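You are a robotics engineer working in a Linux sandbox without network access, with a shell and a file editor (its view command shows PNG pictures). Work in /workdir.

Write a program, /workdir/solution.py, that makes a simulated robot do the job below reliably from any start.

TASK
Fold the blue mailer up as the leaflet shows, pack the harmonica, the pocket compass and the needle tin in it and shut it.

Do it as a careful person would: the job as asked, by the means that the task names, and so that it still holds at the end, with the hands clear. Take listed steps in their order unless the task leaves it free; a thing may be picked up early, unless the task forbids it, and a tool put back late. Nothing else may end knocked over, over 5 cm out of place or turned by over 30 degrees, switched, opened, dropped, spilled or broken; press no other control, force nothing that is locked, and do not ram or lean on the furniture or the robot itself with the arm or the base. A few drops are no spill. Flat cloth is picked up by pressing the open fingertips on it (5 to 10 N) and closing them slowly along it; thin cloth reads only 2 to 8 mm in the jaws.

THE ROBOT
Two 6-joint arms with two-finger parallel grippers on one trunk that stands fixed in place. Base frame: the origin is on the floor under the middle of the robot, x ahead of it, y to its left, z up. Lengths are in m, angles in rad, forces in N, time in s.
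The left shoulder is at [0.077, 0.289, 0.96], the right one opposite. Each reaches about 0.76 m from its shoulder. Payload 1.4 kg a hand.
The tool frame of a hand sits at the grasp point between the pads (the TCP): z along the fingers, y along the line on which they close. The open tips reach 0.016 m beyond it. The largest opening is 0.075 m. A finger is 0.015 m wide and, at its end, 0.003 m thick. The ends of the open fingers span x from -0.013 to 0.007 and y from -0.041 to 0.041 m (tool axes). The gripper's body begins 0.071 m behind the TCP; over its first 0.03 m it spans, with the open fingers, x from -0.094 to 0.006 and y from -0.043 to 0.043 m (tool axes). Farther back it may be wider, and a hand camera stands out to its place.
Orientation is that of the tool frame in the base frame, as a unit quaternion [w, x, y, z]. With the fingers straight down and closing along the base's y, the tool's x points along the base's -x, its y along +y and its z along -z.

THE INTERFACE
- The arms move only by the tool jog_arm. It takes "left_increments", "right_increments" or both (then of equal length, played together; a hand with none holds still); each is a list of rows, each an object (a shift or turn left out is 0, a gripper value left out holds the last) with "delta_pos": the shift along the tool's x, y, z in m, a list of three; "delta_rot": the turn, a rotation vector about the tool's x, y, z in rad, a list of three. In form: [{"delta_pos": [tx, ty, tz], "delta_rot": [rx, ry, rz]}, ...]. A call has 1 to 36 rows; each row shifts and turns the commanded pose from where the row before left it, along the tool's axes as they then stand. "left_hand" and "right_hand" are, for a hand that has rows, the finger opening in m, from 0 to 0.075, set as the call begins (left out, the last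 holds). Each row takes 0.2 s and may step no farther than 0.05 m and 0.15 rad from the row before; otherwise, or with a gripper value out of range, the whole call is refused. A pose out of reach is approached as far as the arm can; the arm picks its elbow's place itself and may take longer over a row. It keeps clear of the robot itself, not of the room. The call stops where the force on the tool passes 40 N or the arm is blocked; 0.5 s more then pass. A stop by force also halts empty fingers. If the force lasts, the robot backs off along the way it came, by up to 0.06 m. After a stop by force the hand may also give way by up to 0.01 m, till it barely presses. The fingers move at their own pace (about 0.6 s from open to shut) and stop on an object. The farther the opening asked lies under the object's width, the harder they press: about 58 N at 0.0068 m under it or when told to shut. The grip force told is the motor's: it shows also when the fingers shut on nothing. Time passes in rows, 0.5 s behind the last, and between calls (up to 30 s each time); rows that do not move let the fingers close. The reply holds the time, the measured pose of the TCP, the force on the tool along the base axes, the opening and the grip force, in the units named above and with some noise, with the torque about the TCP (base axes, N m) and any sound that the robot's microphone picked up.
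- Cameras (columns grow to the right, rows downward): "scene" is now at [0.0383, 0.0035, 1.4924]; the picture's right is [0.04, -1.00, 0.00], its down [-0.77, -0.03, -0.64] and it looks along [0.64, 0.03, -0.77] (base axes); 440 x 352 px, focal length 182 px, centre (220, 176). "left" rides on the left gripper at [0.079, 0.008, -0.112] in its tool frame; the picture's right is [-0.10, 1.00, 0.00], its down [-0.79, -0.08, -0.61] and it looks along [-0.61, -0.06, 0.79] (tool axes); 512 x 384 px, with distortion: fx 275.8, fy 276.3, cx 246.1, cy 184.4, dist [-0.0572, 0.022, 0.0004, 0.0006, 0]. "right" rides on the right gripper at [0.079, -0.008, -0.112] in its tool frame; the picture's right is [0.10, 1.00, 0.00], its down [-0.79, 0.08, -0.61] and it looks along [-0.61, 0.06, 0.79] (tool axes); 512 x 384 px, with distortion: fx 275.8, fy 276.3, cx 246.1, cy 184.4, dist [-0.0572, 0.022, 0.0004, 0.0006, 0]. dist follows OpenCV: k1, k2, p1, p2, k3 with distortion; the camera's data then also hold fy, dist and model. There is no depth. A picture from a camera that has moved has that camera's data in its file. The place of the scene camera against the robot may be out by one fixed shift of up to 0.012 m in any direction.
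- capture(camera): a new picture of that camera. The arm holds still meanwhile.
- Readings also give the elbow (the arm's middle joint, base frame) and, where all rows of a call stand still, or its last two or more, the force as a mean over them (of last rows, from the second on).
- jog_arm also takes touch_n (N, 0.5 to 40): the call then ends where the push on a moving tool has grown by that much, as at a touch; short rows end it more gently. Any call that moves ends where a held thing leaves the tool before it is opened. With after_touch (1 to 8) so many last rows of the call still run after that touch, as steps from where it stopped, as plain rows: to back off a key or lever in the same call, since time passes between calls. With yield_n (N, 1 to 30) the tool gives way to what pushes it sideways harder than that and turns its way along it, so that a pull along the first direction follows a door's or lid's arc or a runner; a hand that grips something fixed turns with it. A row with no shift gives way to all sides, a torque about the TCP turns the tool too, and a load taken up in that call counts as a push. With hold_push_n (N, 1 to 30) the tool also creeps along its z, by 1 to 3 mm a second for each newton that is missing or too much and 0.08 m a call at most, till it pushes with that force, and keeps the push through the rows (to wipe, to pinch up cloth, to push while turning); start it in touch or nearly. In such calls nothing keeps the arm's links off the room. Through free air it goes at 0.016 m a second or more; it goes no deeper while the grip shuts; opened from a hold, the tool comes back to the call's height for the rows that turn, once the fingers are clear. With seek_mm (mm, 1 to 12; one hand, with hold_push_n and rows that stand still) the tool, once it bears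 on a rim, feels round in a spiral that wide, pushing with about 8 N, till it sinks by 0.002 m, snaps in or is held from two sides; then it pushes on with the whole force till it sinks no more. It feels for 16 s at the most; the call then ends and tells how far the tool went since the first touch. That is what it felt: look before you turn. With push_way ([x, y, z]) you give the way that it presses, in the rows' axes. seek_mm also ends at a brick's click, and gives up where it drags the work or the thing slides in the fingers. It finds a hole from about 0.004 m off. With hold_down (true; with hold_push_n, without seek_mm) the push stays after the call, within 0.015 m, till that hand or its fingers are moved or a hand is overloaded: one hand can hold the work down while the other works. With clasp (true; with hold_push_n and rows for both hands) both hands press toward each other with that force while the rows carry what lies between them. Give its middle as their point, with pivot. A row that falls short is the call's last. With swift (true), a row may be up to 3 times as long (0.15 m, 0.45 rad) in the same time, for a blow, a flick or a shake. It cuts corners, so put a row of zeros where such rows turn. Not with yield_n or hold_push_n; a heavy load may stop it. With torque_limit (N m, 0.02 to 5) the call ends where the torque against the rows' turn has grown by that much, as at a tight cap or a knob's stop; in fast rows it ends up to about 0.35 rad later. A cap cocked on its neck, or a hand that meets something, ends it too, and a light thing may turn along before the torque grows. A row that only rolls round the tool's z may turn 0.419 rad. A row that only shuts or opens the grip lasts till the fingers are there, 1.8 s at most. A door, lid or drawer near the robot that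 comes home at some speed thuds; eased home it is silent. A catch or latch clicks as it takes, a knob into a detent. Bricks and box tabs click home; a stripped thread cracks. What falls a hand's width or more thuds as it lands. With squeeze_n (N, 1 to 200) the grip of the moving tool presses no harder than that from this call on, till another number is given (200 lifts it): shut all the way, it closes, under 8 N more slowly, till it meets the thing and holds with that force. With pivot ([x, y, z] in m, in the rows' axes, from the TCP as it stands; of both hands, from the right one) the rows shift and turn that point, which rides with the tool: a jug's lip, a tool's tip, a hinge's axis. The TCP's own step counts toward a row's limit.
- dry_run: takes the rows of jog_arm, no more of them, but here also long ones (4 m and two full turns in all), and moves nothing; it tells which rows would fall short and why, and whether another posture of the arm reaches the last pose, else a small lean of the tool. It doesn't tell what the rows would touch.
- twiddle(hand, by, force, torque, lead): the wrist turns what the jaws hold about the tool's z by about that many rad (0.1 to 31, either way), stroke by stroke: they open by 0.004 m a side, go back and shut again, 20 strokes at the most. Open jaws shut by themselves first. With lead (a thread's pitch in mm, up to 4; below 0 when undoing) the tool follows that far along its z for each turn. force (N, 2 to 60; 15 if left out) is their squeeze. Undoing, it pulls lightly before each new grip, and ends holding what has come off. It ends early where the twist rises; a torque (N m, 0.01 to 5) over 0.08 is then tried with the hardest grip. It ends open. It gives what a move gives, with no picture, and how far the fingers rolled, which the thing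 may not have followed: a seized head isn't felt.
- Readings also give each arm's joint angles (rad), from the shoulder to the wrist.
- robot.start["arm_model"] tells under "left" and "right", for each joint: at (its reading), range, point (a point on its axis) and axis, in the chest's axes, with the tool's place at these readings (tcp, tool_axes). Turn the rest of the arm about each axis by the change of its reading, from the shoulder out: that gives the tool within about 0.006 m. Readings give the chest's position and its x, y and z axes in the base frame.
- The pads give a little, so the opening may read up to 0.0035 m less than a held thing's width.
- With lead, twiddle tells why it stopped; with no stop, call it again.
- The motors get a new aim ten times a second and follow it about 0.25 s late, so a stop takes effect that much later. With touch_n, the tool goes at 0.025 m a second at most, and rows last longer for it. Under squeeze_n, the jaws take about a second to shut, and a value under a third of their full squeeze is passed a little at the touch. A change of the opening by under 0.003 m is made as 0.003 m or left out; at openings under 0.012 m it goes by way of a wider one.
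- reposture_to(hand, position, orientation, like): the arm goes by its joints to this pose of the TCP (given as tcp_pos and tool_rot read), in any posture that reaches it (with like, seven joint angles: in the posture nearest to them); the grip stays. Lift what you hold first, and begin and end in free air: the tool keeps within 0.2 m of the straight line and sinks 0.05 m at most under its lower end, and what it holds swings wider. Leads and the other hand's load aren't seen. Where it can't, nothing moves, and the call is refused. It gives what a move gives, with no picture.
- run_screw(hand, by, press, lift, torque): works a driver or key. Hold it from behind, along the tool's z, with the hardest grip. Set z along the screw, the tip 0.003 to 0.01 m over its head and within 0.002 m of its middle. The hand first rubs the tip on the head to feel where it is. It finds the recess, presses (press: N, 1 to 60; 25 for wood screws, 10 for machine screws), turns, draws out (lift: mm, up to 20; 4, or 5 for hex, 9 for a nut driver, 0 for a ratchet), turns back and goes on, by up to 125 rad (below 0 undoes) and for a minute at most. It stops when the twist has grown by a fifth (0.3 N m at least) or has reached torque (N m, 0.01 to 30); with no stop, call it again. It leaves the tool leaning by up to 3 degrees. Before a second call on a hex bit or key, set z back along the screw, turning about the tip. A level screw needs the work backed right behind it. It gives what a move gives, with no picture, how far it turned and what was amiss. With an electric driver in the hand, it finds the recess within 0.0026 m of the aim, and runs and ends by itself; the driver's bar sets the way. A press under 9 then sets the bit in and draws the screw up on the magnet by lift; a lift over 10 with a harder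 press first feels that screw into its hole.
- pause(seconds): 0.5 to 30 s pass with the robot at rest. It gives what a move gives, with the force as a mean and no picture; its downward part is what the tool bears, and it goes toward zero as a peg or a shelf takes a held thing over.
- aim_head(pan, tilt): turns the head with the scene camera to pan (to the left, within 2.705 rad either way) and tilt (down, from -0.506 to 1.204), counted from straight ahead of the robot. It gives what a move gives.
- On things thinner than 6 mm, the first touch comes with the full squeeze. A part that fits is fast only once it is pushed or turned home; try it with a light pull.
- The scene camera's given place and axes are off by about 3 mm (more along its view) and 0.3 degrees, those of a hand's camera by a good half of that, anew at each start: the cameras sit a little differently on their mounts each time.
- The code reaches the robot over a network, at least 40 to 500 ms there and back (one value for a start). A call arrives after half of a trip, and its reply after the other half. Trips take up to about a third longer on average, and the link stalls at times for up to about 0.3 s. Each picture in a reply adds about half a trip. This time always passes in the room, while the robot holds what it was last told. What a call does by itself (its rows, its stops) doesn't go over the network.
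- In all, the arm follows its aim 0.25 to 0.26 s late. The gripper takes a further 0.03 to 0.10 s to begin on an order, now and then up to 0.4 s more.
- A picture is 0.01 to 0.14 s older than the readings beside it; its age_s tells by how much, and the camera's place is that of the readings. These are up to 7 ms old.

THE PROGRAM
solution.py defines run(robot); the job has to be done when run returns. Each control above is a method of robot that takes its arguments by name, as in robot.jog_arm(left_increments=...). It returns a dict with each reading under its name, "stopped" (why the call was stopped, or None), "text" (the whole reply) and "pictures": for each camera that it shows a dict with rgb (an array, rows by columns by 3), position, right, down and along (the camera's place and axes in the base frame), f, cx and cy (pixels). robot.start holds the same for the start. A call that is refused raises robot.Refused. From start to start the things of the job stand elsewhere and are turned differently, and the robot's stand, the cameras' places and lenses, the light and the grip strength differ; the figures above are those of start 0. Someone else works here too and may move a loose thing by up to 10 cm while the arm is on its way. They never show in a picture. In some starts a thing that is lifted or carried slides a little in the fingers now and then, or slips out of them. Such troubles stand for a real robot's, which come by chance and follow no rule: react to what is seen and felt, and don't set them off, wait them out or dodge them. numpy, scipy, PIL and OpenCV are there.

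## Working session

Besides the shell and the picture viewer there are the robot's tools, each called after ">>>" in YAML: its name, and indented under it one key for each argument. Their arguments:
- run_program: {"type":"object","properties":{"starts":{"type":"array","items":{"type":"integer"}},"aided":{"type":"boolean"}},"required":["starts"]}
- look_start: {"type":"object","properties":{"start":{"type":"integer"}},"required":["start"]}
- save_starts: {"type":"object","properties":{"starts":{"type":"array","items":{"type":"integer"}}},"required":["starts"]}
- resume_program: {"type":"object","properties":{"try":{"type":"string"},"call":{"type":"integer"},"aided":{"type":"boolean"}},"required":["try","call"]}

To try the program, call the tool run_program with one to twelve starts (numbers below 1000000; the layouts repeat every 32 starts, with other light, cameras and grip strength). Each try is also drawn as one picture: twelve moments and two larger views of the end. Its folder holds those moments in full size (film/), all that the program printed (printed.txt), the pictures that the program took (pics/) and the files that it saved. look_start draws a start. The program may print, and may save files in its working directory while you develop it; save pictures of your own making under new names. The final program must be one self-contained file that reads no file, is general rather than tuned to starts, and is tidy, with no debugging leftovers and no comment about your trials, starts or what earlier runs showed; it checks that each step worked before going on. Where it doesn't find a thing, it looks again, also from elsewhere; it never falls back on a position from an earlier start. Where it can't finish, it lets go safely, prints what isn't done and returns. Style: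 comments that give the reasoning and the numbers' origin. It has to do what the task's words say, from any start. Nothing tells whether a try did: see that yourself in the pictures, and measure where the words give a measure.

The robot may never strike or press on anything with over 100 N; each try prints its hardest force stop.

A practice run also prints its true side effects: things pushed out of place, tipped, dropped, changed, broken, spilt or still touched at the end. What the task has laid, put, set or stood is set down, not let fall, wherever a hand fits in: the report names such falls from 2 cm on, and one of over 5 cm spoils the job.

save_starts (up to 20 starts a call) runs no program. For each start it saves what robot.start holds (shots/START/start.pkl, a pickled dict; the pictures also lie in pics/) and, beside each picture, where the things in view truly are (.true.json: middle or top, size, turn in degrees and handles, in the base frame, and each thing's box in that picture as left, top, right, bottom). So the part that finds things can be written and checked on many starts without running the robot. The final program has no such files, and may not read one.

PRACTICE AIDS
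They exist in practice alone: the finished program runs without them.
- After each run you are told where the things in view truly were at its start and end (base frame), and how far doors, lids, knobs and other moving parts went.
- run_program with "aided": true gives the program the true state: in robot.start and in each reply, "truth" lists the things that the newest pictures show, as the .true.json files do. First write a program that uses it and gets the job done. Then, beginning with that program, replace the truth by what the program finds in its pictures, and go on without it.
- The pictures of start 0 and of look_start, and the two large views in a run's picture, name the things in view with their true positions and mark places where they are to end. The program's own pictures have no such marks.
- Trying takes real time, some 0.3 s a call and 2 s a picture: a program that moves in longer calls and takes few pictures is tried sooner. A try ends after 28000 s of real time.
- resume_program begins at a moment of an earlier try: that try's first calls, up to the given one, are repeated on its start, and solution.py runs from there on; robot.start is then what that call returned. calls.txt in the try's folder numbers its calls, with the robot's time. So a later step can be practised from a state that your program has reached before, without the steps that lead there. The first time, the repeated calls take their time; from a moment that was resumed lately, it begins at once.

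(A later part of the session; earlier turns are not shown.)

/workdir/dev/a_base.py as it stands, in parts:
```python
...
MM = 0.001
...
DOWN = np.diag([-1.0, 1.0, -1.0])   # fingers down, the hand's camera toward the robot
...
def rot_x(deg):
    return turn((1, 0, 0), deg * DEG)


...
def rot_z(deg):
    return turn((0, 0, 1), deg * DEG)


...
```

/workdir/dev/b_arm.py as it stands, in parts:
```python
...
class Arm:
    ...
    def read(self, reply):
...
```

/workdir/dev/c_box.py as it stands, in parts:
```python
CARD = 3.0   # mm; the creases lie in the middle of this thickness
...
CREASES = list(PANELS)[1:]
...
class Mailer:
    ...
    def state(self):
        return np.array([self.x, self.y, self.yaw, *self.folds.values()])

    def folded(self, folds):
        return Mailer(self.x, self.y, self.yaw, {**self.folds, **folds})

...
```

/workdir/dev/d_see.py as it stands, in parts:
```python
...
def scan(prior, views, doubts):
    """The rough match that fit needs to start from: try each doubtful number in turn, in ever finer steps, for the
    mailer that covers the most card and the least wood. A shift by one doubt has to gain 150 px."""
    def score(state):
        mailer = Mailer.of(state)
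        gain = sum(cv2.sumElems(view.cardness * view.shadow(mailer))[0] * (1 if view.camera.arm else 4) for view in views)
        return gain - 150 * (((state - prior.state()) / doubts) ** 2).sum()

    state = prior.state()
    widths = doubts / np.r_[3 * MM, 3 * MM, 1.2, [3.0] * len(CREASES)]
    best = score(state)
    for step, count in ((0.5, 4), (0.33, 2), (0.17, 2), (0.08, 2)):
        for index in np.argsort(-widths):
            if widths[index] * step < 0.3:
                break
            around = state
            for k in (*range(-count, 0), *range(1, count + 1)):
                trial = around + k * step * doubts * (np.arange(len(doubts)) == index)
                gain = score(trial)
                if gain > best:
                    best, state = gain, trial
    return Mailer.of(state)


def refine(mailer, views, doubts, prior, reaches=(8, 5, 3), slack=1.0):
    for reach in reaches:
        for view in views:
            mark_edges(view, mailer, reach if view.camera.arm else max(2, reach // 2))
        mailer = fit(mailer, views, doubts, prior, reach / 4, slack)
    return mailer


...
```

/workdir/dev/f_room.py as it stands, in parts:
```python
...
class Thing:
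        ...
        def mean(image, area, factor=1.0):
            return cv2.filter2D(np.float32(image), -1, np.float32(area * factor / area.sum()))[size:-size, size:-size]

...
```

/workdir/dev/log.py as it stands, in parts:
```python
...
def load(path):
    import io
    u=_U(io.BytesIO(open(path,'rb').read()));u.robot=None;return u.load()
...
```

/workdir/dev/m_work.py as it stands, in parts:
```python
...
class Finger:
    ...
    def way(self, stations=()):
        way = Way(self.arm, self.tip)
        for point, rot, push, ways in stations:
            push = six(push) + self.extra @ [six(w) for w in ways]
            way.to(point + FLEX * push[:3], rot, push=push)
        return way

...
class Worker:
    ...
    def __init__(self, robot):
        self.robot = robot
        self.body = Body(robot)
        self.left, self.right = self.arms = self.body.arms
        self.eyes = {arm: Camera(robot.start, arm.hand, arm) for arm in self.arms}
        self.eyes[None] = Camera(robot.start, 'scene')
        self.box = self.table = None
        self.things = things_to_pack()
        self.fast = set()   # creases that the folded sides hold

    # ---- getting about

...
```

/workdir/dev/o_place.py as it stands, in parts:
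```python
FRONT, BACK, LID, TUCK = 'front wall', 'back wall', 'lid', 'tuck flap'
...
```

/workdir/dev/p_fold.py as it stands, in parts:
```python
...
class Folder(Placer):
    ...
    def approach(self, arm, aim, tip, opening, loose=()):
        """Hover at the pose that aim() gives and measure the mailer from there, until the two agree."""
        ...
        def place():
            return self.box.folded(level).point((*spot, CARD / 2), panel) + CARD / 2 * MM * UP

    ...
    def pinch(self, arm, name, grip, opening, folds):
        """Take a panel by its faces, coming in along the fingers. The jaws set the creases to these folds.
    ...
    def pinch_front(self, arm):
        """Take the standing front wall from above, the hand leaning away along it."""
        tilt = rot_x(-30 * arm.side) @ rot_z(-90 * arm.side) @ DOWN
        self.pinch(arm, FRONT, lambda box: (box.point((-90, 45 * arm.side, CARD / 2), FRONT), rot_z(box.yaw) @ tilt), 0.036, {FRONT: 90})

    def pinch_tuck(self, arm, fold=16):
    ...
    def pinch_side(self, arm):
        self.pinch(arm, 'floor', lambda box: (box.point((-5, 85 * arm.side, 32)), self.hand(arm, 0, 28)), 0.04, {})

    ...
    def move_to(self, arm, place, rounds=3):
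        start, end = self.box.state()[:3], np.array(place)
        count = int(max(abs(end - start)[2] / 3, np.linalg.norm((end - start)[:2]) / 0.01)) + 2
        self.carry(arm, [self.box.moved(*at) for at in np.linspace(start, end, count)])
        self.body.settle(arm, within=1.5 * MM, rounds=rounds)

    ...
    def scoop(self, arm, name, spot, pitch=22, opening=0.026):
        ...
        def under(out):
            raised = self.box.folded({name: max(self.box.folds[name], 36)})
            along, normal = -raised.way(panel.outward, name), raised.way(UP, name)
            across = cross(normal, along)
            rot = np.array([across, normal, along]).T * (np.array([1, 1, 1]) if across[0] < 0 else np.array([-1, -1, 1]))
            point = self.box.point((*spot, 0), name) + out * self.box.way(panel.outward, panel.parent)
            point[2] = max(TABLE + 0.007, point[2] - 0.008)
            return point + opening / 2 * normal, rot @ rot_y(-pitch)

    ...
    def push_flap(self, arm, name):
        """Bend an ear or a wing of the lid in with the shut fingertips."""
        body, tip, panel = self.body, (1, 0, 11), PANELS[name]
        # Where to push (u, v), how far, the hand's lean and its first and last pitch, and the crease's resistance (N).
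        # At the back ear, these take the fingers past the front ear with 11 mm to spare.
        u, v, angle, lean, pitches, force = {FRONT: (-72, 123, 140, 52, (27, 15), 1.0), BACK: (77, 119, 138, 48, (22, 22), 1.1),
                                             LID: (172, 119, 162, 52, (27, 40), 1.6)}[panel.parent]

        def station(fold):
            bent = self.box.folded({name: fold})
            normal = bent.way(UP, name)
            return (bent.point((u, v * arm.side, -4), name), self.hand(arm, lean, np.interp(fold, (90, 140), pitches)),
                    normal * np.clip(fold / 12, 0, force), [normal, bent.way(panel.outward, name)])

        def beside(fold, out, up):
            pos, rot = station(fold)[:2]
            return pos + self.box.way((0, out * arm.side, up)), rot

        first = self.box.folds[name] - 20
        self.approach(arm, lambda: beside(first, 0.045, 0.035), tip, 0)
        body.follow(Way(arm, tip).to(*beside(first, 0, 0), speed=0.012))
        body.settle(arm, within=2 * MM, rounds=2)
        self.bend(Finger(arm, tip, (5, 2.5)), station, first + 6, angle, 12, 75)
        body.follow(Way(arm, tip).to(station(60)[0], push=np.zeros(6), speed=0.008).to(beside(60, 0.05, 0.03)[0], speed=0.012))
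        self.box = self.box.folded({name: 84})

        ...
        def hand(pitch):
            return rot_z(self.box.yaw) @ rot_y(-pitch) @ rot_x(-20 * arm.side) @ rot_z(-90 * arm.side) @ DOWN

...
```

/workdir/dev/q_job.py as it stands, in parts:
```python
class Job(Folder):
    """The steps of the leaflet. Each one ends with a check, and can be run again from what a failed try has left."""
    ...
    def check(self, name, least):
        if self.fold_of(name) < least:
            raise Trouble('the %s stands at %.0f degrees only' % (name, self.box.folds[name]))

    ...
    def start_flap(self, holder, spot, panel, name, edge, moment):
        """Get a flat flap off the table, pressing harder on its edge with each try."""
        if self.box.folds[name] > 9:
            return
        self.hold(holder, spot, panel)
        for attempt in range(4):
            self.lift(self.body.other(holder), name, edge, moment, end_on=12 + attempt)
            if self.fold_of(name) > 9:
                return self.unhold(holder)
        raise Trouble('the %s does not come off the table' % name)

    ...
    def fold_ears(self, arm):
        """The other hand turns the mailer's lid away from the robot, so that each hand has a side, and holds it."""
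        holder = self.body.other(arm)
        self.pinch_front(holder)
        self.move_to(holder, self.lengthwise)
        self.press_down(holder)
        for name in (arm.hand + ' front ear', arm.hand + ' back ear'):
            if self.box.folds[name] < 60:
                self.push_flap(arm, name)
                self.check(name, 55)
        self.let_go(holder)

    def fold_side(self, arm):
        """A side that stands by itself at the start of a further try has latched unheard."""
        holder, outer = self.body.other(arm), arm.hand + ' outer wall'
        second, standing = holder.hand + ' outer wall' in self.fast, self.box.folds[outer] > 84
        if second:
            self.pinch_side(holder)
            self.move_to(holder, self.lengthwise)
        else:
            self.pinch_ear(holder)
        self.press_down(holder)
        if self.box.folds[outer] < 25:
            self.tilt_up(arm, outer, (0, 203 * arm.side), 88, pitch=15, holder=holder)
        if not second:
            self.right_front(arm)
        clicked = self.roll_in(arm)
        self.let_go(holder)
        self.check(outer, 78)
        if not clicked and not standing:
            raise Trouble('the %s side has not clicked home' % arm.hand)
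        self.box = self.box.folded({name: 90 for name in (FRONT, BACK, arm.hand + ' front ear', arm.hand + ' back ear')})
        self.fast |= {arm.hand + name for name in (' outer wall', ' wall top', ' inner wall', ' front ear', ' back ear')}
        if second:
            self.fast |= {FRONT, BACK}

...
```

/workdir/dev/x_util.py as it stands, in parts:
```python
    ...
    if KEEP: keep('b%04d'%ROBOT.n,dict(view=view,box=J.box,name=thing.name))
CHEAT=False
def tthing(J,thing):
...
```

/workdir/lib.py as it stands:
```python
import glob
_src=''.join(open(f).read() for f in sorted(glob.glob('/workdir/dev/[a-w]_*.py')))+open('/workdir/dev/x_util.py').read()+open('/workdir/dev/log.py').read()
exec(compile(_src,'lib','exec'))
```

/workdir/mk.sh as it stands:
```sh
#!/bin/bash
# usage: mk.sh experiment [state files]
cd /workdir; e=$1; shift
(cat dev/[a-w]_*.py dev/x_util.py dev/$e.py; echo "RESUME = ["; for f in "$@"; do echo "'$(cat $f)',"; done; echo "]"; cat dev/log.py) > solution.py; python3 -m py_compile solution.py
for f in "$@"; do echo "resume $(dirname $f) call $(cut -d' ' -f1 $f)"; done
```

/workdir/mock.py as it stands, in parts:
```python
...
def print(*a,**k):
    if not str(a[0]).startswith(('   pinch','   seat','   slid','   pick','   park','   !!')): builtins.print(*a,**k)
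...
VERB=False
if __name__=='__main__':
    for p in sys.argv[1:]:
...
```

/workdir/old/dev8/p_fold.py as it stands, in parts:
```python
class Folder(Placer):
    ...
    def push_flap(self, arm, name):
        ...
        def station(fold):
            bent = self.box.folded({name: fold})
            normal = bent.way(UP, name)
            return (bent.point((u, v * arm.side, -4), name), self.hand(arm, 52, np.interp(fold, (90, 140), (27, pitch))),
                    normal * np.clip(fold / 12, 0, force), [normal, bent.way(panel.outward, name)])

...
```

```bash
cd /workdir && cat > q3.py <<'EOF'
import sys,glob,collections
exec(open('mock.py').read().split("if __name__")[0])
HOLD={'lift<start_flap':None,'start_flap<start_front':'left','tilt_up<start_front':'left','check<start_front':'left','start_flap<fold_back':'right','scoop<raise_lid':'right','push_wall<fold_back':'right','push_wall<fold_front':'left'}
R=collections.defaultdict(list)
for r in sorted(glob.glob('runs/083_*')):
  for f in sorted(glob.glob(r+'/m0*.pk')):
    if int(f[-7:-3])>520: continue
    d=load(f);h=HOLD.get(d['who'])
    if not h: continue
    T=d['truth'];views=[v for v in d['views'] if v.camera.name!=h]
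    for v in views: v.slack=np.zeros(6);v.place()
    M=refine(scan(d['prior'],views,d['doubts']),views,d['doubts'],d['prior'])
    idx=[0,1,2]+[3+CREASES.index(n) for n in (FRONT,BACK,LID,TUCK)];k=np.array([1e3,1e3,1,1,1,1,1])
    R[d['who']].append(np.r_[(d['est'].state()-T.state())[idx]*k,(M.state()-T.state())[idx]*k])
for w,a in R.items():
    a=np.array(a);print(w,len(a));print('   all  mean',a[:,:7].mean(0),'max',np.abs(a[:,:7]).max(0));print('   drop mean',a[:,7:].mean(0),'max',np.abs(a[:,7:]).max(0))
EOF
time python3 q3.py
```

```text
start_flap<start_front 13
   all  mean [ 1.6  2.  -0.  -3.6  0.   0.  -0.2] max [2.9 3.1 0.6 5.2 0.  0.  0.3]
   drop mean [ 0.2 -0.5 -0.1  0.6  0.   0.  -0.2] max [1.9 1.8 0.7 1.5 0.  0.  0.3]
tilt_up<start_front 11
   all  mean [ 0.7  3.  -0.2 -2.1  0.   0.  -0.2] max [3.  5.  0.6 3.  0.  0.  0.3]
   drop mean [ 0.6  0.1 -0.  -0.1  0.   0.  -0.2] max [3.2 2.4 0.4 0.4 0.  0.  0.3]
check<start_front 11
   all  mean [ 1.   5.  -0.2 -1.8  0.   0.  -0.2] max [2.8 7.4 0.6 2.7 0.  0.  0.3]
   drop mean [-0.2  0.3 -0.2  0.3  0.   0.  -0.2] max [3.1 2.4 0.6 0.8 0.  0.  0.3]
start_flap<fold_back 15
   all  mean [-1.1 -0.4  0.2  1.3  0.  -0.  -5.1] max [3.3 2.9 0.8 4.8 0.1 0.  8.2]
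   drop mean [-0.5  1.3  0.   0.9  0.  -0.  -0.7] max [2.9 3.3 0.6 4.2 0.1 0.  1.5]
scoop<raise_lid 14
   all  mean [-1.6 -0.6  0.1  0.1  0.1 -0.3  0.1] max [3.7 2.  0.6 1.5 0.9 2.7 3.2]
   drop mean [-1.3  1.6  0.2 -0.3  0.1 -0.1  0.7] max [4.  3.4 0.7 1.3 0.9 0.9 2.7]
push_wall<fold_back 11
   all  mean [-0.9 -0.9 -0.2 -0.8 -3.6  4.4  0.7] max [2.8 1.7 0.8 4.1 5.3 6.7 2.7]
   drop mean [-1.3  0.2 -0.2  2.  -1.9  1.6  1.7] max [3.5 2.1 0.7 5.9 3.4 4.1 2.7]
push_wall<fold_front 11
   all  mean [-1.8  3.7  0.3 -1.7  3.6 -1.4 -4.1] max [ 5.2  6.8  0.9  5.5  8.5  5.3 13.8]
   drop mean [ 2.3  7.3  0.2 -1.7  0.6  2.7 -3.6] max [ 5.4 11.1  0.7  5.   6.8  6.6 12.7]
real	0m15.814s
user	0m15.839s
sys	0m0.108s
```

```bash
cd /workdir && python3 - <<'EOF'
import re
def sub(f,a,b,n=1):
    s=open(f).read();assert s.count(a)==n,(f,a,s.count(a));open(f,'w').write(s.replace(a,b))
F='dev/p_fold.py'
sub(F,'''        # Where to push (u, v), how far, the hand's lean and its first and last pitch, and the crease's resistance (N).
        # At the back ear, these take the fingers past the front ear with 11 mm to spare.
        u, v, angle, lean, pitches, force = {FRONT: (-72, 123, 140, 52, (27, 15), 1.0), BACK: (77, 119, 138, 48, (22, 22), 1.1),
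                                             LID: (172, 119, 162, 52, (27, 40), 1.6)}[panel.parent]
''','''        # Where to push (u, v), from and to which fold, the hand's last pitch, and the crease's resistance (N).
        # The ears are hard to see against the blue behind them, so the push starts behind any place where they can be.
        u, v, first, angle, pitch, force = {FRONT: (-72, 123, -54, 140, 15, 1.0), BACK: (72, 123, -35, 138, 24, 1.0),
                                            LID: (172, 119, -20, 162, 40, 1.6)}[panel.parent]
''')
sub(F,"self.hand(arm, lean, np.interp(fold, (90, 140), pitches))","self.hand(arm, 52, np.interp(fold, (90, 140), (27, pitch)))")
sub(F,"        first = self.box.folds[name] - 20\n        self.approach(arm, lambda: beside","        self.approach(arm, lambda: beside")
sub(F,'''        """Take the standing front wall from above, the hand leaning away along it."""
        tilt = rot_x(-30 * arm.side) @ rot_z(-90 * arm.side) @ DOWN
        self.pinch(arm, FRONT, lambda box: (box.point((-90, 45 * arm.side, CARD / 2), FRONT), rot_z(box.yaw) @ tilt), 0.036, {FRONT: 90})
''','''        """Take the standing front wall from above, the hand leaning away along it. Where that is toward the robot,
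        a grip no nearer than x = 0.348 keeps the hand's camera 20 mm from the plate that the arms stand on."""
        tilt, v = rot_x(-30 * arm.side) @ rot_z(-90 * arm.side) @ DOWN, np.clip((self.box.x - 0.348) / MM, 12, 45) * arm.side
        self.pinch(arm, FRONT, lambda box: (box.point((-90, v, CARD / 2), FRONT), rot_z(box.yaw) @ tilt), 0.036, {FRONT: 90})
''')
sub(F,'''            point = self.box.point((*spot, 0), name) + out * self.box.way(panel.outward, panel.parent)
''','''            sloped = self.box.folded({name: 1.3 * max(self.box.folds[name] - 20, 0)})   # a steep flap's edge passes between the jaws
            point = self.box.point((*spot, 0), name) + out * sloped.way(panel.outward, name)
''')
Q='dev/q_job.py'
sub(Q,'''        """The other hand turns the mailer's lid away from the robot, so that each hand has a side, and holds it."""
''','''        """The other hand turns the mailer's lid away from the robot, so that each hand has a side, and holds it.
        The front ear has to give way first, and is pushed once more as the fingers may drag it out on their way back."""
''')
sub(Q,'''        for name in (arm.hand + ' front ear', arm.hand + ' back ear'):
            if self.box.folds[name] < 60:
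                self.push_flap(arm, name)
                self.check(name, 55)
''','''        for name in (' front ear', ' back ear', ' front ear'):
            self.push_flap(arm, arm.hand + name)
            self.check(arm.hand + name, 55)
''')
sub(Q,'''        if second:
            self.pinch_side(holder)
            self.move_to(holder, self.lengthwise)
        else:
''','''        if self.attempt and self.box.folds[outer] < 25:   # ears that stick out by 20 degrees keep the side down
            for side in [arm] if second else [arm, holder]:
                self.fold_ears(side)
        if second:
            self.pinch_side(holder)
            self.move_to(holder, self.lengthwise)
        else:
''')
sub(Q,'''        for attempt in range(4):
            try:
                if attempt and self.table:''','''        for self.attempt in range(4):
            try:
                if self.attempt and self.table:''')
sub('dev/m_work.py',"        self.fast = set()   # creases that the folded sides hold\n","        self.fast = set()   # creases that the folded sides hold\n        self.attempt = 0\n")
sub('dev/d_see.py',"((0.5, 4), (0.33, 2), (0.17, 2), (0.08, 2))","((0.5, 4), (0.33, 2), (0.33, 5), (0.17, 2), (0.08, 2))")
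sub('dev/x_util.py',"CHEAT=False","CHEAT=False;Job.attempt=0")
EOF
./mk.sh e1; cat lib.py | head -5; python3 mock.py runs/083_start36/state_fold_front.txt runs/083_start58/state_fold_front.txt runs/083_start40/state_fold_front.txt runs/083_start46/state_start_front.txt 2>&1 | head -60
```

```text
import glob
_src=''.join(open(f).read() for f in sorted(glob.glob('/workdir/dev/[a-w]_*.py')))+open('/workdir/dev/x_util.py').read()+open('/workdir/dev/log.py').read()
exec(compile(_src,'lib','exec'))
#### runs/083_start36/state_fold_front.txt
     ! plate l -13 travel<pinch
     ! plate l -6 pinch<pinch_front
     ! plate l -23 travel<rake
     ! plate l -23 rake<park
     ! room r -1 travel<back_up
     ! room r 6 back_up<fold_tuck
   lid height 65.9
     ! room r -1 travel<back_up
     ! room r 6 back_up<shut
#### runs/083_start58/state_fold_front.txt
     ! plate l -13 travel<pinch
     ! plate l -6 pinch<pinch_front
   lid height 65.9
#### runs/083_start40/state_fold_front.txt
     ! plate l -2 travel<pinch
   lid height 65.9
#### runs/083_start46/state_start_front.txt
     ! lag r -155 hold<start_flap
   lid height 65.9
```

```bash
cd /workdir && cat dev/n_pack.py dev/f_room.py
```

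```text
GRASP = (-1, 0, 10)    # the point of the pads that holds a thing (mm, tool axes) ...
GRASP_HEIGHT = 0.010   # ... this far above its underside, which leaves the fingertips 4 mm over the table


class Packer(Worker):
    """Finds, picks up and sets down the three things."""
    grip = None   # of the thing that is being carried: the thing, the hand, its turn on the table and its tilt

    def find_things(self, things, views, tints):
        for thing in things:
            others = [other.pos for other in self.things if other.pos is not None and other is not thing]

            def allowed(places):
                return self.table.near_bare(places) & np.all([np.linalg.norm(places - p, axis=2) > 0.025 for p in others], 0)

            score, pos, yaw = thing.search(views, tints, np.array([0.5, 0.0]), (0.33, 0.69), 3 * MM, np.arange(-90, 90, 10), allowed)
            print('   found', thing.name, '%.2f' % score, pos * 1e3, yaw)
            thing.pos, thing.yaw = (pos, yaw) if score > 0.35 else (None, 0.0)

    def search_table(self, things):
        """Look the whole table over again for things that are not where they were."""
        self.aside(*self.arms)
        views = []
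        for arm in self.arms:
            views += self.look_over(arm)
            self.aside(arm)
        self.find_things(things, views, [tints_of(view, self.box) for view in views])

    def spot(self, arm, thing):
        """Look for the thing within 12 cm of where it was, then place it to a millimetre; unseen, it counts as lost."""
        views = [self.look(arm)]
        tints = [tints_of(views[0], self.box)]
        _, pos, yaw = thing.search(views, tints, thing.pos, 0.12, 3 * MM, np.arange(-90, 90, 7.5), self.table.near_bare)
        score, pos, yaw = thing.search(views, tints, pos, 0.006, MM, yaw + np.arange(-9, 10, 1.5))
        SPOTTED(self, thing, views[0], score, pos, yaw)
        thing.pos, thing.yaw = pos if score > 0.3 else None, yaw
        if thing.round and score > 0.3:
            thing.find_loop(views[0], tints[0])

    def fits(self, arm, pos, rot, opening, tree, room=0.004):
        """Whether the open hand can come down on a place, and lift off from it."""
        at = np.r_[pos, TABLE + GRASP_HEIGHT]
        postures = [arm.reaches(p, rot, GRASP) for p in (at, at + 0.04 * UP, at - 0.085 * rot[:, 2])]
        return all(postures) and self.gaps(tree, np.array([arm.balls(q[0], opening, loaded=False) for q in postures])).min() > room

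    @staticmethod
    def opening_for(thing):
        return min(0.075, thing.width + 0.024)

    def grips(self, thing, tilts):
        """The ways to take a thing, best first: hand, the hand's turn on the table, and its pitch and lean."""
        tree, found = self.obstacles(thing, lowest=0.008), []
        for arm in self.arms:
            bearing, distance = self.bearing(arm, thing.pos)
            for yaw in bearing + np.arange(-90, 91, 15) if thing.round else thing.yaw + np.array([0, 180]):
                cost = abs(wrap(yaw - bearing)) / 90 + 6 * distance
                if thing.round:   # keep the loop from under the fingers; aslant, it needs no room in the mailer
                    aside = abs(abs(wrap(thing.yaw - yaw)) - 90)
                    cost += 3 * (aside < 35) + 1 * (aside > 58)
                found += [(cost + 0.4 * rank, arm, yaw, tilt) for rank, tilt in enumerate(tilts)]
        for _, arm, yaw, (pitch, lean) in sorted(found, key=lambda grip: grip[0]):
            tilt = rot_x(lean) @ rot_y(-pitch) @ DOWN
            if self.fits(arm, thing.pos, rot_z(yaw) @ tilt, self.opening_for(thing), tree):
                yield arm, yaw, tilt

    def pick(self, thing, tilts):
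        """Take a thing and lift it by 3 cm. Returns how far ahead of the pads it sits, or None where no such grip fits."""
        body, hovering = self.body, None
        for _ in range(12):
            if thing.pos is None:
                self.search_table([thing])
                hovering = None
            if thing.pos is None:
                raise Trouble('the %s is not on the table' % thing.name)
            grip = next(self.grips(thing, tilts), None)
            if grip is None:
                return None
            arm, yaw, tilt = grip
            rot, at = rot_z(yaw) @ tilt, np.r_[thing.pos, TABLE + GRASP_HEIGHT]
            hover = at - 0.085 * rot[:, 2]
            if hovering is not arm or np.linalg.norm(arm.pose(arm.q_aim, arm.tip)[0] - hover) > 0.02:
                self.aside(body.other(arm))
                self.travel(arm, hover, rot, GRASP, self.opening_for(thing))
                body.settle(arm, within=2 * MM, rounds=2)
                hovering = arm
                self.spot(arm, thing)
                continue
            hovering = None
            body.follow(Way(arm, GRASP).to(hover, rot).to(at - 0.025 * rot[:, 2], speed=0.015))
            body.settle(arm, within=1.5 * MM)
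            body.follow(Way(arm, GRASP).to(at, speed=0.006))
            body.settle(arm, within=1.5 * MM, rounds=2)
            if arm.lag()[2] > -0.006:   # else a finger has come down on the thing
                body.rest(arm, rows=5, opening=0, squeeze_n=25)
                body.follow(Way(arm, GRASP).by(0.03 * UP * self.holds(arm, thing), speed=0.008))
            print('   pick', thing.name, arm.hand, 'gap %.1f' % (arm.gap * 1e3))
            if not self.holds(arm, thing):
                self.let_go(arm, self.opening_for(thing), back=0.085)
                continue
            spots = (thing.cloud()[::2] - 0.005 * UP - at) @ rot + np.array(GRASP) * MM
            arm.load, self.grip = np.c_[spots, np.full(len(spots), 0.008)], (thing, *grip)
            thing.pos, thing.yaw = None, thing.yaw - yaw
            ahead = self.offset(arm, thing)
            if abs(ahead) < thing.length / 6:
                return ahead
            self.lay(at[:2], yaw)   # so far from the pads, it would soon slip out
        raise Trouble('the %s could not be picked up' % thing.name)

    @staticmethod
    def holds(arm, thing):
        return -0.004 < arm.gap - thing.width < 0.007

    def offset(self, arm, thing):
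        """How far ahead of the pads' middle the held thing sits. The fingers hide much of its outline."""
        self.body.settle(arm, within=3 * MM, rounds=1)
        view, (pos, rot) = self.look(arm), arm.pose(tip=np.array(GRASP) * MM)
        ahead = unit(cross(rot[:, 1], UP))
        score, seen, _ = thing.search([view], [tints_of(view)], pos[:2], 0.025, MM, [np.arctan2(ahead[1], ahead[0]) / DEG],
                                      lambda places: np.abs((places - pos[:2]) @ rot[:2, 1]) < 0.004, pos[2] - GRASP_HEIGHT, on_wood=False)
        IN_HAND(self, thing, view, score, (seen - pos[:2]) @ ahead[:2], pos, ahead)
        return (seen - pos[:2]) @ ahead[:2] if score > 0.13 else 0.0

    def set_down(self, at, rot, opening, nudge=(0, 0, 0)):
        """Lower the carried thing the last bit and open the fingers."""
        body, (thing, arm, _, _) = self.body, self.grip
        body.follow(Way(arm, GRASP).to(at + 0.008 * UP, rot, speed=0.008))
        body.settle(arm, within=1.5 * MM, rounds=2)
        body.follow(Way(arm, GRASP).to(at + 0.002 * UP, speed=0.004).to(at + nudge, speed=0.003))
        if not self.holds(arm, thing):
            raise Trouble('the %s has slipped from the fingers' % thing.name)
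        arm.load, self.grip = Arm.load, None
        body.rest(arm, rows=3, opening=opening, squeeze_n=200)

    def lay(self, pos, yaw):
        """Put the carried thing on the table, and see where it has come to lie."""
        thing, arm, _, tilt = self.grip
        rot, at = rot_z(yaw) @ tilt, np.r_[pos, TABLE + GRASP_HEIGHT]
        self.travel(arm, at + 0.03 * UP, rot, GRASP)
        self.set_down(at, rot, self.opening_for(thing))
        self.body.follow(Way(arm, GRASP).by(-0.085 * rot[:, 2], speed=0.015))
        thing.pos, thing.yaw = pos, thing.yaw + yaw
        self.spot(arm, thing)

    def put_away(self, keep_out):
        """Lay the carried thing at the nearest place that keeps off these points and where the hand can take it again."""
        (thing, arm, _, tilt), table = self.grip, self.table
        taken = table.distance(np.vstack([keep_out] + [other.cloud()[:, :2] for other in self.things if other.pos is not None]))
        places, tree = table.places[::2, ::2].reshape(-1, 2), self.obstacles(lowest=0.008)
        reach = np.linalg.norm(places - arm.chain.point[0, :2], axis=1)
        places = places[(reach < 0.53) & (reach > 0.25) & (table.room(places) > 0.06) & (taken[table.cell(places)] > thing.width / 2 + 0.015)]
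        cost = np.linalg.norm(places - arm.pose()[0][:2], axis=1) - 2 * np.minimum(taken[table.cell(places)], 0.06)
        for pos in places[np.argsort(cost)]:
            yaw = self.bearing(arm, pos)[0]
            discs = thing.balls(pos, yaw)
            if ((taken[table.cell(discs)] > discs[:, 2] + 0.012) & (discs[:, 0] - discs[:, 2] > table.edge + 0.015)).all() and \
                    all(self.fits(arm, pos, rot_z(yaw) @ t, self.opening_for(thing), tree, 0.012) for t in (tilt, rot_y(-19) @ DOWN)):
                print('   park', thing.name, pos * 1e3)
                return self.lay(pos, yaw)
        self.lay(arm.pose(tip=np.array(GRASP) * MM)[0][:2], self.grip[2])

    def park(self, thing, keep_out):
        """Move a thing out of the way, with any grip that fits."""
        if self.pick(thing, [(22, 0), (10, 0), (0, 0), (32, 0), (10, 10), (10, -10), (42, 0), (10, 20), (10, -20)]) is None:
            self.rake(thing)
        else:
            self.put_away(keep_out)

    def rake(self, thing):
        """Draw a thing that no grip fits toward the middle of a hand's reach, with the shut fingertips on its top.
        The hand leans sideways, since its camera would meet the table if it pitched that far."""
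        body, tip, top = self.body, (1, 0, 14), np.r_[thing.pos, TABLE + thing.HEIGHT]
        arm = self.left if top[1] > 0 else self.right
        bearing, distance = self.bearing(arm, top)
        lean = np.interp(distance, (0.4, 0.68), (10, 52))
        rot = rot_z(bearing) @ rot_y(-lean) @ rot_z(-90 * arm.side * (lean > 30)) @ DOWN
        stroke = np.array([0.45, 0.28 * arm.side, top[2]]) - top
        stroke *= min(1, 0.09 / np.linalg.norm(stroke))
        self.aside(body.other(arm))
        self.travel(arm, top + 0.04 * UP, rot, tip, 0)
        body.settle(arm, within=2 * MM, rounds=2)
        body.follow(Way(arm, tip).to(top, speed=0.006).to(push=-6 * UP, rows=2).by(stroke, push=2 * unit(stroke) - 6 * UP, speed=0.005))
        self.ease(arm)
        body.follow(Way(arm, tip).by(0.06 * UP, speed=0.012))
        thing.pos = thing.pos + stroke[:2]
        self.spot(arm, thing)

    def in_box(self, arm, thing):
        """Whether the thing's outline shows on the mailer's floor. The harmonica's is faint, as it mirrors the card."""
        pos = self.box.point((-35, 30 * arm.side, 170))
        self.aside(self.body.other(arm))
        view = self.look_from(arm, pos, self.hand(arm, 0, np.interp(self.bearing(arm, pos)[1], (0.43, 0.55), (0, 25))))
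        score, seen, yaw = thing.search([view], [tints_of(view)], self.box.point((0, 0, 0))[:2], (0.04, 0.065), 2 * MM,
                                        np.arange(-90, 90, 6), floor=TABLE + CARD * MM, on_wood=False)
        IN_BOX(self, thing, view, score, seen, yaw)
        return score > (0.35 if thing.length > 0.06 else 0.58)

    def pack(self, thing, u, v, pitch, lean=0.0):
        """Lay a thing at (u, v) on the mailer's floor: lengthwise from front to back, or with a lean across the back.
        The last 5 mm take it toward the back, since the tuck flap needs room behind the front wall."""
        body, tilts = self.body, [(pitch, 0), (pitch - 7, 0), (pitch + 7, 0)]
        if thing.pos is None:
            self.search_table([thing])
        if thing.pos is None and any(self.in_box(arm, thing) for arm in self.arms):
            return
        for _ in range(5):
            ahead = self.pick(thing, tilts)
            if ahead is not None:
                break
            self.park(thing, self.box.cloud()[:, :2])
        else:
            raise Trouble('no grip on the %s fits into the mailer' % thing.name)
        box, (_, arm, _, tilt) = self.box, self.grip
        spin = -90 * arm.side if lean else 0
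        rot = rot_z(box.yaw) @ rot_y(-lean) @ rot_z(spin) @ tilt
        at = box.point((u, v, CARD + 11 + lean / 6)) - ahead * box.way(rot_z(spin)[:, 0])
        self.travel(arm, at + box.way((-0.025, 0, 0.11)), rot, GRASP)
        body.follow(Way(arm, GRASP).to(at + 0.066 * UP, speed=0.012))
        body.settle(arm, within=1.5 * MM)
        self.set_down(at, rot, thing.width + 0.009, box.way((0.005, 0, 0)))
        body.follow(Way(arm, GRASP).by(box.way((-0.006, 0, 0.03)), speed=0.008).by(box.way((-0.024, 0, 0.08)), speed=0.012))
        if not self.in_box(arm, thing):
            self.search_table([thing])
        if thing.pos is not None:
            raise Trouble('the %s is not in the mailer' % thing.name)


def tints_of(view, mailer=None):
    """Log ratios red/green and green/blue, less the wood's, and log brightness; NaN on the robot and the mailer."""
    red, green, blue = np.moveaxis(np.log(cv2.GaussianBlur(view.rgb.astype(np.float32), (0, 0), 0.7) + 8), 2, 0)
    tints = np.dstack([red - green, green - blue, green])
    tints[cv2.dilate(view.hidden | (view.shadow(mailer) if mailer else 0), np.ones((5, 5), np.uint8)) > 0] = np.nan
    wood = tints[tints[..., 0] + tints[..., 1] > 0.3]
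    return tints - (np.median(wood, 0) if len(wood) else np.zeros(3, np.float32))


def mosaic(views, layers, middle, half, step, height):
    """One layer for each view, laid onto a level plane; their median drops what only one of them shows."""
    tops = np.sort([view.from_above(layer, middle, half, step, height, np.nan, steep=True) for view, layer in zip(views, layers)], 0)
    count = np.isfinite(tops).sum(0)[None]
    return (np.take_along_axis(tops, np.maximum(count - 1, 0) // 2, 0) + np.take_along_axis(tops, count // 2 % len(tops), 0))[0] / 2


def disc(radius):
    return cv2.getStructuringElement(cv2.MORPH_ELLIPSE, (2 * radius + 1,) * 2)


def edges_of(tints, least):
    """Each edge in a picture as a complex number: its angle is twice that of the normal, whichever side is darker,
    and its size nears 1 where the step per pixel passes least. Colour counts more than brightness."""
    along_x, along_y = (cv2.Sobel(tints * np.float32([2.5, 1.5, 1]), -1, *order) / 8 for order in ((0, 1), (1, 0)))
    slope = along_x + 1j * along_y
    return (slope ** 2).sum(2) * (1 / ((np.abs(slope) ** 2).sum(2) + least ** 2))


class Thing:
    """One of the things to pack (mm). It is known by a patch on its top: the harmonica's steel lid, the compass's
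    dial, the tin's red lid. patch is its length, width and corner radius; tint mixes the two log ratios to about 1 on
    it and 0 on wood."""
    HEIGHT = 0.016

    def __init__(self, name, length, width, tint, patch):
        self.name, self.length, self.width = name, length * MM, width * MM
        self.tint, self.patch = np.float32([*tint, 0]), patch
        self.round = length == width
        self.pos, self.yaw = None, 0.0   # on the table; of a round thing, yaw is where its loop points

    def search(self, views, tints, middle, half, step, yaws, allowed=None, floor=TABLE, on_wood=True):
        """Score, place and turn of the best match. Each sixth of the patch's outline has to show. On wood, each sixth
        should also have the tint and none of the rim around it, and farther out there should be nothing: a copper
        can's top looks like the dial. Colour alone would not do, as steel mirrors the room and glare washes it out."""
        size = int((self.patch[0] / 2 + 28) * MM / step) + 1
        half = np.round(np.array(half) / step) * step
        plane = middle, half + size * step, step, floor + self.HEIGHT
        colour = np.nan_to_num(mosaic(views, [t @ self.tint for t in tints], *plane))
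        edges = np.array([edges_of(view.from_above(t, *plane, (np.nan,) * 3, steep=True), 0.012 + 8 * step) for view, t in zip(views, tints)])
        edges = np.nansum(edges, 0) / np.maximum(np.isfinite(edges).sum(0), 1)
        clutter, colour = np.abs(edges) + 2 * np.clip(-colour - 0.8, 0, 1), np.clip(colour, -0.3, 1.5)
        grid = np.moveaxis(np.mgrid[-size:size + 1, -size:size + 1], 0, 2) * step / MM
        corner, radius, best = np.array(self.patch[:2]) / 2, self.patch[2], (-np.inf,)

        def mean(image, area, factor=1.0):
            return cv2.filter2D(np.float32(image), -1, np.float32(area * factor / area.sum()))[size:-size, size:-size]

        for yaw in [self.yaw] if self.round else yaws:
            local = grid @ rot_z(yaw)[:2, :2]
            beyond = np.abs(local) - corner + radius
            outside = np.linalg.norm(np.maximum(beyond, 0), axis=2) + np.minimum(beyond.max(2), 0) - radius
            sixths = np.round(np.arctan2(local[..., 1] / corner[1], local[..., 0] / corner[0]) / (60 * DEG)) % 6 == np.arange(6)[:, None, None]
            normal = 2 * np.arctan2(*np.gradient(outside)[::-1])
            band, within = np.exp(-0.5 * (outside / max(1.2, 0.6 * step / MM)) ** 2), np.clip(0.5 - outside * MM / step, 0, 1)
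            line = [mean(edges.real, part, np.cos(normal)) + mean(edges.imag, part, np.sin(normal)) for part in band * sixths]
            score = (np.min(line, 0) + np.mean(line, 0)) / 2
            if on_wood:
                face, rim = ([mean(colour, part) for part in area * sixths] for area in (within, (1 - within) * (outside < 8)))
                score += np.clip(np.min(face, 0) - np.max(rim, 0) + np.mean(face, 0) - np.mean(rim, 0), -2, 1.6) / 4
                score -= 0.7 * mean(clutter, (outside > 16) & (outside < 27))
            places = middle - half + np.moveaxis(np.indices(score.shape), 0, 2) * step
            if allowed:
                score = score * allowed(places)
            if score.max() > best[0]:
                best = score.max(), places[np.unravel_index(score.argmax(), score.shape)], yaw
        return best

    def cloud(self):
        spots = np.mgrid[-1:1:9j, -1:1:5j].reshape(2, -1).T
        spots = spots[np.linalg.norm(spots, axis=1) <= 1.1] if self.round else spots
        return np.c_[self.pos + spots * (self.length / 2, self.width / 2) @ rot_z(self.yaw)[:2, :2].T, np.full(len(spots), TABLE + 0.014)]

    def find_loop(self, view, tints):
        """The brass loop is the yellowest spot just outside the case; it sits half way up."""
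        turns = np.arange(-180, 180, 5)
        ring = np.array([[(*self.pos, TABLE + 0.009) + rot_z(a) @ (r * MM, 0, 0) for r in (26, 27.5, 29)] for a in turns])
        pixels = view.project(ring)
        yellow = map_coordinates(np.nan_to_num(tints[..., 1] - tints[..., 0]), [pixels[..., 1], pixels[..., 0]], order=1).mean(1)
        self.yaw = turns[(yellow - np.minimum(np.roll(yellow, 4), np.roll(yellow, -4)).clip(0) * 2).argmax()]

    def balls(self, pos=None, yaw=None):
        """Its footprint as a row of discs (x, y, radius)."""
        pos, yaw = (self.pos, self.yaw) if pos is None else (pos, yaw)
        reach = (self.length - self.width) / 2
        spine = np.linspace(-reach, reach, 5)[:, None] * rot_z(yaw)[:2, 0]
        return np.c_[pos + spine, np.full(5, self.width / 2 + 0.005)]


def things_to_pack():
    return [Thing('harmonica', 100, 27, (-5, 0), (88, 25, 2)), Thing('pocket compass', 48, 48, (-5, 0), (42, 42, 21)),
            Thing('needle tin', 48, 36, (3, -3), (48, 36, 3))]


class Table:
    """The bare wood around the mailer, as a grid of cells."""
    MIDDLE, HALF, CELL = np.array([0.5, 0.0]), np.array([0.39, 0.75]), 0.005

    def __init__(self, views, tints, mailer):
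        # Whatever stands on the table has sharp edges in colour or brightness; the grain and the glare have none.
        layers = [np.where(cv2.dilate(np.isnan(t[..., 0]).astype(np.uint8), disc(2)), np.float32('nan'),
                           cv2.morphologyEx(np.nan_to_num(t), cv2.MORPH_GRADIENT, disc(2)) @ np.float32([2, 0, 1])) for t in tints]
        sharp = mosaic(views, layers, self.MIDDLE, self.HALF, self.CELL, TABLE)
        self.places = self.MIDDLE - self.HALF + np.moveaxis(np.indices(sharp.shape), 0, 2) * self.CELL
        self.plain, self.seed = sharp < 0.4, self.cell(mailer.point((20, 0, 0)))
        # The front edge is the first row, from the mailer toward the robot, that is mostly twice as sharp as the grain.
        rows = np.ma.median(np.ma.masked_invalid(sharp[:, 50:250]), 1).filled(1)
        row = np.nonzero(rows[:self.seed[0]] > 2 * rows[self.seed[0]:self.seed[0] + 20].min())[0].max(initial=0)
        self.edge = self.places[row, 0, 0]
        self.plain |= self.distance(mailer.cloud()) < 0.02
        self.plain[:row + 1] = False
        self.flood(0.02)

    def cell(self, points):
        cells = np.round((np.asarray(points)[..., :2] - self.places[0, 0]) / self.CELL).astype(int)
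        return tuple(np.moveaxis(np.clip(cells, 0, np.array(self.places.shape[:2]) - 1), -1, 0))

    def distance(self, points):
        mask = np.ones(self.places.shape[:2], np.uint8)
        mask[self.cell(points)] = 0
        return cv2.distanceTransform(mask, cv2.DIST_L2, 5) * self.CELL

    def flood(self, radius):
        """Bare is what a disc can reach from the mailer, specks aside."""
        size = round(radius / self.CELL)
        _, parts, stats, _ = cv2.connectedComponentsWithStats((~self.plain).astype(np.uint8))
        plain = (self.plain | (stats[:, cv2.CC_STAT_AREA] < 30)[parts]).astype(np.uint8)
        _, parts = cv2.connectedComponents(cv2.erode(plain, disc(size)))
        self.bare = cv2.dilate((parts == parts[self.seed]).astype(np.uint8), disc(size + size // 4)) & plain > 0
        self.off_bare = self.distance(self.places[self.bare])
        beyond = ~self.bare & (self.places[..., 0] > self.edge + 0.03)
        self.off_clutter = self.distance(self.places[beyond])
        # For the hands: the radio kit on the right is 0.1 m high, the leaflet and the wall are taller.
        foot = self.places[beyond & (self.off_bare < 0.06)][::3]
        self.cloud = np.vstack([np.c_[foot, np.full(len(foot), TABLE + z)][(foot[:, 1] > -0.38) | (z < 0.11)]
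                                for z in np.arange(0.01, 0.3, 0.03)])

    def take_out(self, things):
        for thing in things:
            self.plain |= (self.distance(thing.balls()) < thing.width / 2 + 0.03) & (self.places[..., 0] > self.edge)
        self.seed = self.cell((self.edge + 0.15, self.places[self.seed][1]))
        self.flood(0.06)

    def near_bare(self, points):
        return self.off_bare[self.cell(points)] < 0.045

    def room(self, points):
        """How far points are from the wall, the leaflet and the kit."""
        return self.off_clutter[self.cell(points)]
```

```bash
cd /workdir && for k in $(seq 0 31); do f=$(ls -d runs/*_start*/state_lay_out.txt 2>/dev/null | awk -F'[_/]' -v k=$k '{n=$3; sub("start","",n); if (n%32==k) print}' | sort -V | tail -1); g=$(ls -d runs/*_start*/state_take_stock.txt 2>/dev/null | awk -F'[_/]' -v k=$k '{n=$3; sub("start","",n); if (n%32==k) print}' | sort -V | tail -1); echo $k $f $g; done; cat dev/a_base.py
```

```text
0 runs/076_start32/state_lay_out.txt runs/076_start32/state_take_stock.txt
1 runs/076_start33/state_lay_out.txt runs/076_start33/state_take_stock.txt
2 runs/078_start34/state_lay_out.txt runs/078_start34/state_take_stock.txt
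3 runs/076_start35/state_lay_out.txt runs/076_start35/state_take_stock.txt
4 runs/083_start36/state_lay_out.txt runs/083_start36/state_take_stock.txt
5 runs/078_start37/state_lay_out.txt runs/078_start37/state_take_stock.txt
6 runs/076_start38/state_lay_out.txt runs/076_start38/state_take_stock.txt
7 runs/083_start39/state_lay_out.txt runs/083_start39/state_take_stock.txt
8 runs/083_start40/state_lay_out.txt runs/083_start40/state_take_stock.txt
9 runs/078_start41/state_lay_out.txt runs/078_start41/state_take_stock.txt
10 runs/083_start42/state_lay_out.txt runs/083_start42/state_take_stock.txt
11 runs/083_start43/state_lay_out.txt runs/083_start43/state_take_stock.txt
12 runs/078_start44/state_lay_out.txt runs/078_start44/state_take_stock.txt
13 runs/078_start45/state_lay_out.txt runs/078_start45/state_take_stock.txt
14 runs/083_start46/state_lay_out.txt runs/083_start46/state_take_stock.txt
15 runs/078_start47/state_lay_out.txt runs/078_start47/state_take_stock.txt
16 runs/078_start48/state_lay_out.txt runs/078_start48/state_take_stock.txt
17 runs/083_start49/state_lay_out.txt runs/083_start49/state_take_stock.txt
18 runs/083_start50/state_lay_out.txt runs/083_start50/state_take_stock.txt
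19 runs/083_start51/state_lay_out.txt runs/083_start51/state_take_stock.txt
20 runs/078_start52/state_lay_out.txt runs/078_start52/state_take_stock.txt
21 runs/083_start53/state_lay_out.txt runs/083_start53/state_take_stock.txt
22 runs/078_start54/state_lay_out.txt runs/078_start54/state_take_stock.txt
23 runs/083_start55/state_lay_out.txt runs/083_start55/state_take_stock.txt
24 runs/078_start56/state_lay_out.txt runs/078_start56/state_take_stock.txt
25 runs/078_start57/state_lay_out.txt runs/078_start57/state_take_stock.txt
26 runs/083_start58/state_lay_out.txt runs/083_start58/state_take_stock.txt
27
28 runs/078_start60/state_lay_out.txt runs/078_start60/state_take_stock.txt
29
30
31
import contextlib
import copy
import functools
import re

import numpy as np
import cv2
from scipy.ndimage import map_coordinates
from scipy.spatial import cKDTree
from scipy.spatial.transform import Rotation

MM = 0.001
DEG = np.pi / 180
UP = np.array([0.0, 0.0, 1.0])
DOWN = np.diag([-1.0, 1.0, -1.0])   # fingers down, the hand's camera toward the robot
TABLE = 0.74


class Trouble(Exception):
    """A step has failed."""


def turn(axis, angle):
    """Rotation matrix about a unit axis (Rodrigues)."""
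    x, y, z = axis
    k = np.array([[0, -z, y], [z, 0, -x], [-y, x, 0]])
    return np.eye(3) + np.sin(angle) * k + (1 - np.cos(angle)) * k @ k


def rot_x(deg):
    return turn((1, 0, 0), deg * DEG)


def rot_y(deg):
    return turn((0, 1, 0), deg * DEG)


def rot_z(deg):
    return turn((0, 0, 1), deg * DEG)


def rot_of(vec):
    angle = np.linalg.norm(vec)
    return turn(vec / angle, angle) if angle > 1e-12 else np.eye(3)


def vec_of(rot):
    if np.trace(rot) > 2.9999:
        return np.array([rot[2, 1] - rot[1, 2], rot[0, 2] - rot[2, 0], rot[1, 0] - rot[0, 1]]) / 2
    return cv2.Rodrigues(np.ascontiguousarray(rot))[0].ravel()


def rot_of_quat(q):
    return Rotation.from_quat([q[1], q[2], q[3], q[0]]).as_matrix()


def unit(v):
    v = np.asarray(v, float)
    return v / np.linalg.norm(v, axis=-1, keepdims=True)


def six(v):
    return np.r_[v, np.zeros(6 - len(v))]


def wrap(deg):
    return (deg + 180) % 360 - 180


def cross(a, b):
    return a[..., [1, 2, 0]] * b[..., [2, 0, 1]] - a[..., [2, 0, 1]] * b[..., [1, 2, 0]]


class Chain:
    """Kinematics of one arm from robot.start['arm_model']."""
    MOVING = [0, 1, 3, 4, 5, 6]   # the third of the seven listed joints has no range

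    def __init__(self, start, hand):
        model = start['arm_model'][hand]
        chest = np.array(start['chest position'])
        self.at = np.array(model['at'])[self.MOVING]
        self.low, self.high = np.array(model['range'])[self.MOVING].T
        self.point = np.array(model['point'])[self.MOVING] + chest
        self.axis = unit(np.array(model['axis'])[self.MOVING])
        self.tcp = np.array(model['tcp']) + chest
        self.rot = Rotation.from_matrix(np.array(model['tool_axes']).T).as_matrix()

    def corrected(self, error):
        """The same arm with its joints' zeros off by error[:6], its foot shifted by error[6:9] and tilted by the rest."""
        twin, tilt, foot = copy.copy(self), rot_of(error[9:]), self.point[0]
        twin.at = self.at - error[:6]
        twin.point, twin.tcp = ((p - foot) @ tilt.T + foot + error[6:9] for p in (self.point, self.tcp))
        twin.axis, twin.rot = self.axis @ tilt.T, tilt @ self.rot
        return twin

    def links(self, q):
        rot, shift, points, axes = np.eye(3), np.zeros(3), [], []
        for point, axis, angle in zip(self.point, self.axis, q - self.at):
            points.append(rot @ point + shift)
            axes.append(rot @ axis)
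            step = turn(axis, angle)
            shift = shift + rot @ (point - step @ point)
            rot = rot @ step
        return rot @ self.tcp + shift, rot @ self.rot, np.array(points), np.array(axes)

    def pose(self, q):
        return self.links(q)[:2]

    def jacobian(self, q, tip=np.zeros(3)):
        """How a point of the tool shifts, and the tool turns, with each joint."""
        pos, rot, points, axes = self.links(q)
        return np.vstack([cross(axes, pos + rot @ tip - points).T, axes.T])

    def solve(self, pos, rot, q, margin=0.0, rounds=30):
        """Joint angles for a pose, from q on, and the miss in m (a turn counts 0.2 m a rad)."""
        for _ in range(rounds):
            p, r, points, axes = self.links(q)
            miss = np.r_[pos - p, 0.2 * vec_of(rot @ r.T)]
            if np.linalg.norm(miss) < 5e-5:
                break
            jac = np.vstack([cross(axes, p - points).T, 0.2 * axes.T])
            step = np.linalg.solve(jac.T @ jac + 5e-5 * np.eye(6), jac.T @ miss)
            step *= min(1.0, 0.5 / np.abs(step).max())
            q = np.clip(q + step, self.low + margin, self.high - margin)
        return q, np.linalg.norm(miss)

    def posture(self, pos, rot, margin=0.0):
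        """As solve, but from scratch: elbow up, the arm turned toward where the wrist has to be."""
        wrist = pos + rot @ np.array([-0.044, 0.0, -0.166]) - self.point[0]
        q = np.array([np.arctan2(wrist[1], wrist[0]) * self.axis[0, 2], 0.6, 1.7, 0.7, np.pi / 2, 0.0])
        _, r, _, axes = self.links(q)
        spin = vec_of(rot @ r.T)
        q[5] = np.clip(spin @ axes[5], self.low[5], self.high[5])
        return self.solve(pos, rot, q, margin)
```

```bash
cd /workdir && sed -i 's/(42, 0), (10, 20), (10, -20)\]) is None/(42, 0), (10, 20), (10, -20), (-12, 0), (-24, 0)]) is None/' dev/n_pack.py && for k in $(seq 0 31); do ls -d runs/*_start*/state_lay_out.txt 2>/dev/null | awk -F'[_/]' -v k=$k '{n=$3; sub("start","",n); if (n%32==k) print}' | sort -V | tail -1; done > lay.txt; time (cat lay.txt | OMP_NUM_THREADS=1 xargs -P2 -n1 sh -c 'python3 mock.py $0 2>&1 | grep -v "lid height" | tr "\n" ";" | tr -s " "; echo' > mock_all.txt); cat mock_all.txt | cut -c1-420
```

```text
#### runs/076_start33/state_lay_out.txt; ! lag r -163 hold<start_flap; ! room r 6 pick<pack;
#### runs/076_start32/state_lay_out.txt;
#### runs/078_start34/state_lay_out.txt; ! lag r -160 hold<start_flap; ! room l 8 travel<pick; ! room l 8 pick<pack;
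#### runs/076_start35/state_lay_out.txt; ! lag r -162 hold<start_flap;
#### runs/083_start36/state_lay_out.txt; ! plate l -7 hold<fold_front; ! plate l 2 unhold<fold_front; ! plate l -14 travel<pinch; ! plate l -6 pinch<pinch_front; ! plate l 4 travel<pick; ! plate l 4 pick<pack; ! room r -1 travel<back_up; ! room r 6 back_up<fold_tuck; ! room r -1 travel<back_up; ! room r 6 back_up<shut;
#### runs/078_start37/state_lay_out.txt;
#### runs/076_start38/state_lay_out.txt; ! plate l -2 travel<pinch;
#### runs/083_start39/state_lay_out.txt;
#### runs/083_start40/state_lay_out.txt; ! lag r -156 hold<start_flap; ! plate l -3 travel<pinch;
#### runs/078_start41/state_lay_out.txt; ! plate l -15 travel<pinch; ! plate l -7 pinch<pinch_front;TROUBLE tuck the right hand finds no free way travel:1110<approach:1575<back_up:1911<fold_tuck:2098;
#### runs/083_start42/state_lay_out.txt;
#### runs/083_start43/state_lay_out.txt;
#### runs/078_start44/state_lay_out.txt;
#### runs/078_start45/state_lay_out.txt; ! room l 6 pick<park;
#### runs/083_start46/state_lay_out.txt;
#### runs/078_start47/state_lay_out.txt;
#### runs/078_start48/state_lay_out.txt; ! lag r -159 hold<start_flap;
#### runs/083_start49/state_lay_out.txt; ! plate l 0 travel<pinch;
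#### runs/083_start50/state_lay_out.txt;
#### runs/083_start51/state_lay_out.txt; ! plate l 3 travel<pinch;
#### runs/078_start52/state_lay_out.txt;
#### runs/083_start53/state_lay_out.txt; ! plate l 1 travel<pinch;
#### runs/078_start54/state_lay_out.txt;
#### runs/083_start55/state_lay_out.txt;
#### runs/078_start56/state_lay_out.txt;
#### runs/078_start57/state_lay_out.txt;
#### runs/083_start58/state_lay_out.txt; ! plate l -14 travel<pinch; ! plate l -7 pinch<pinch_front;
#### runs/078_start60/state_lay_out.txt;
real	2m15.670s
user	4m23.242s
sys	0m1.164s
```

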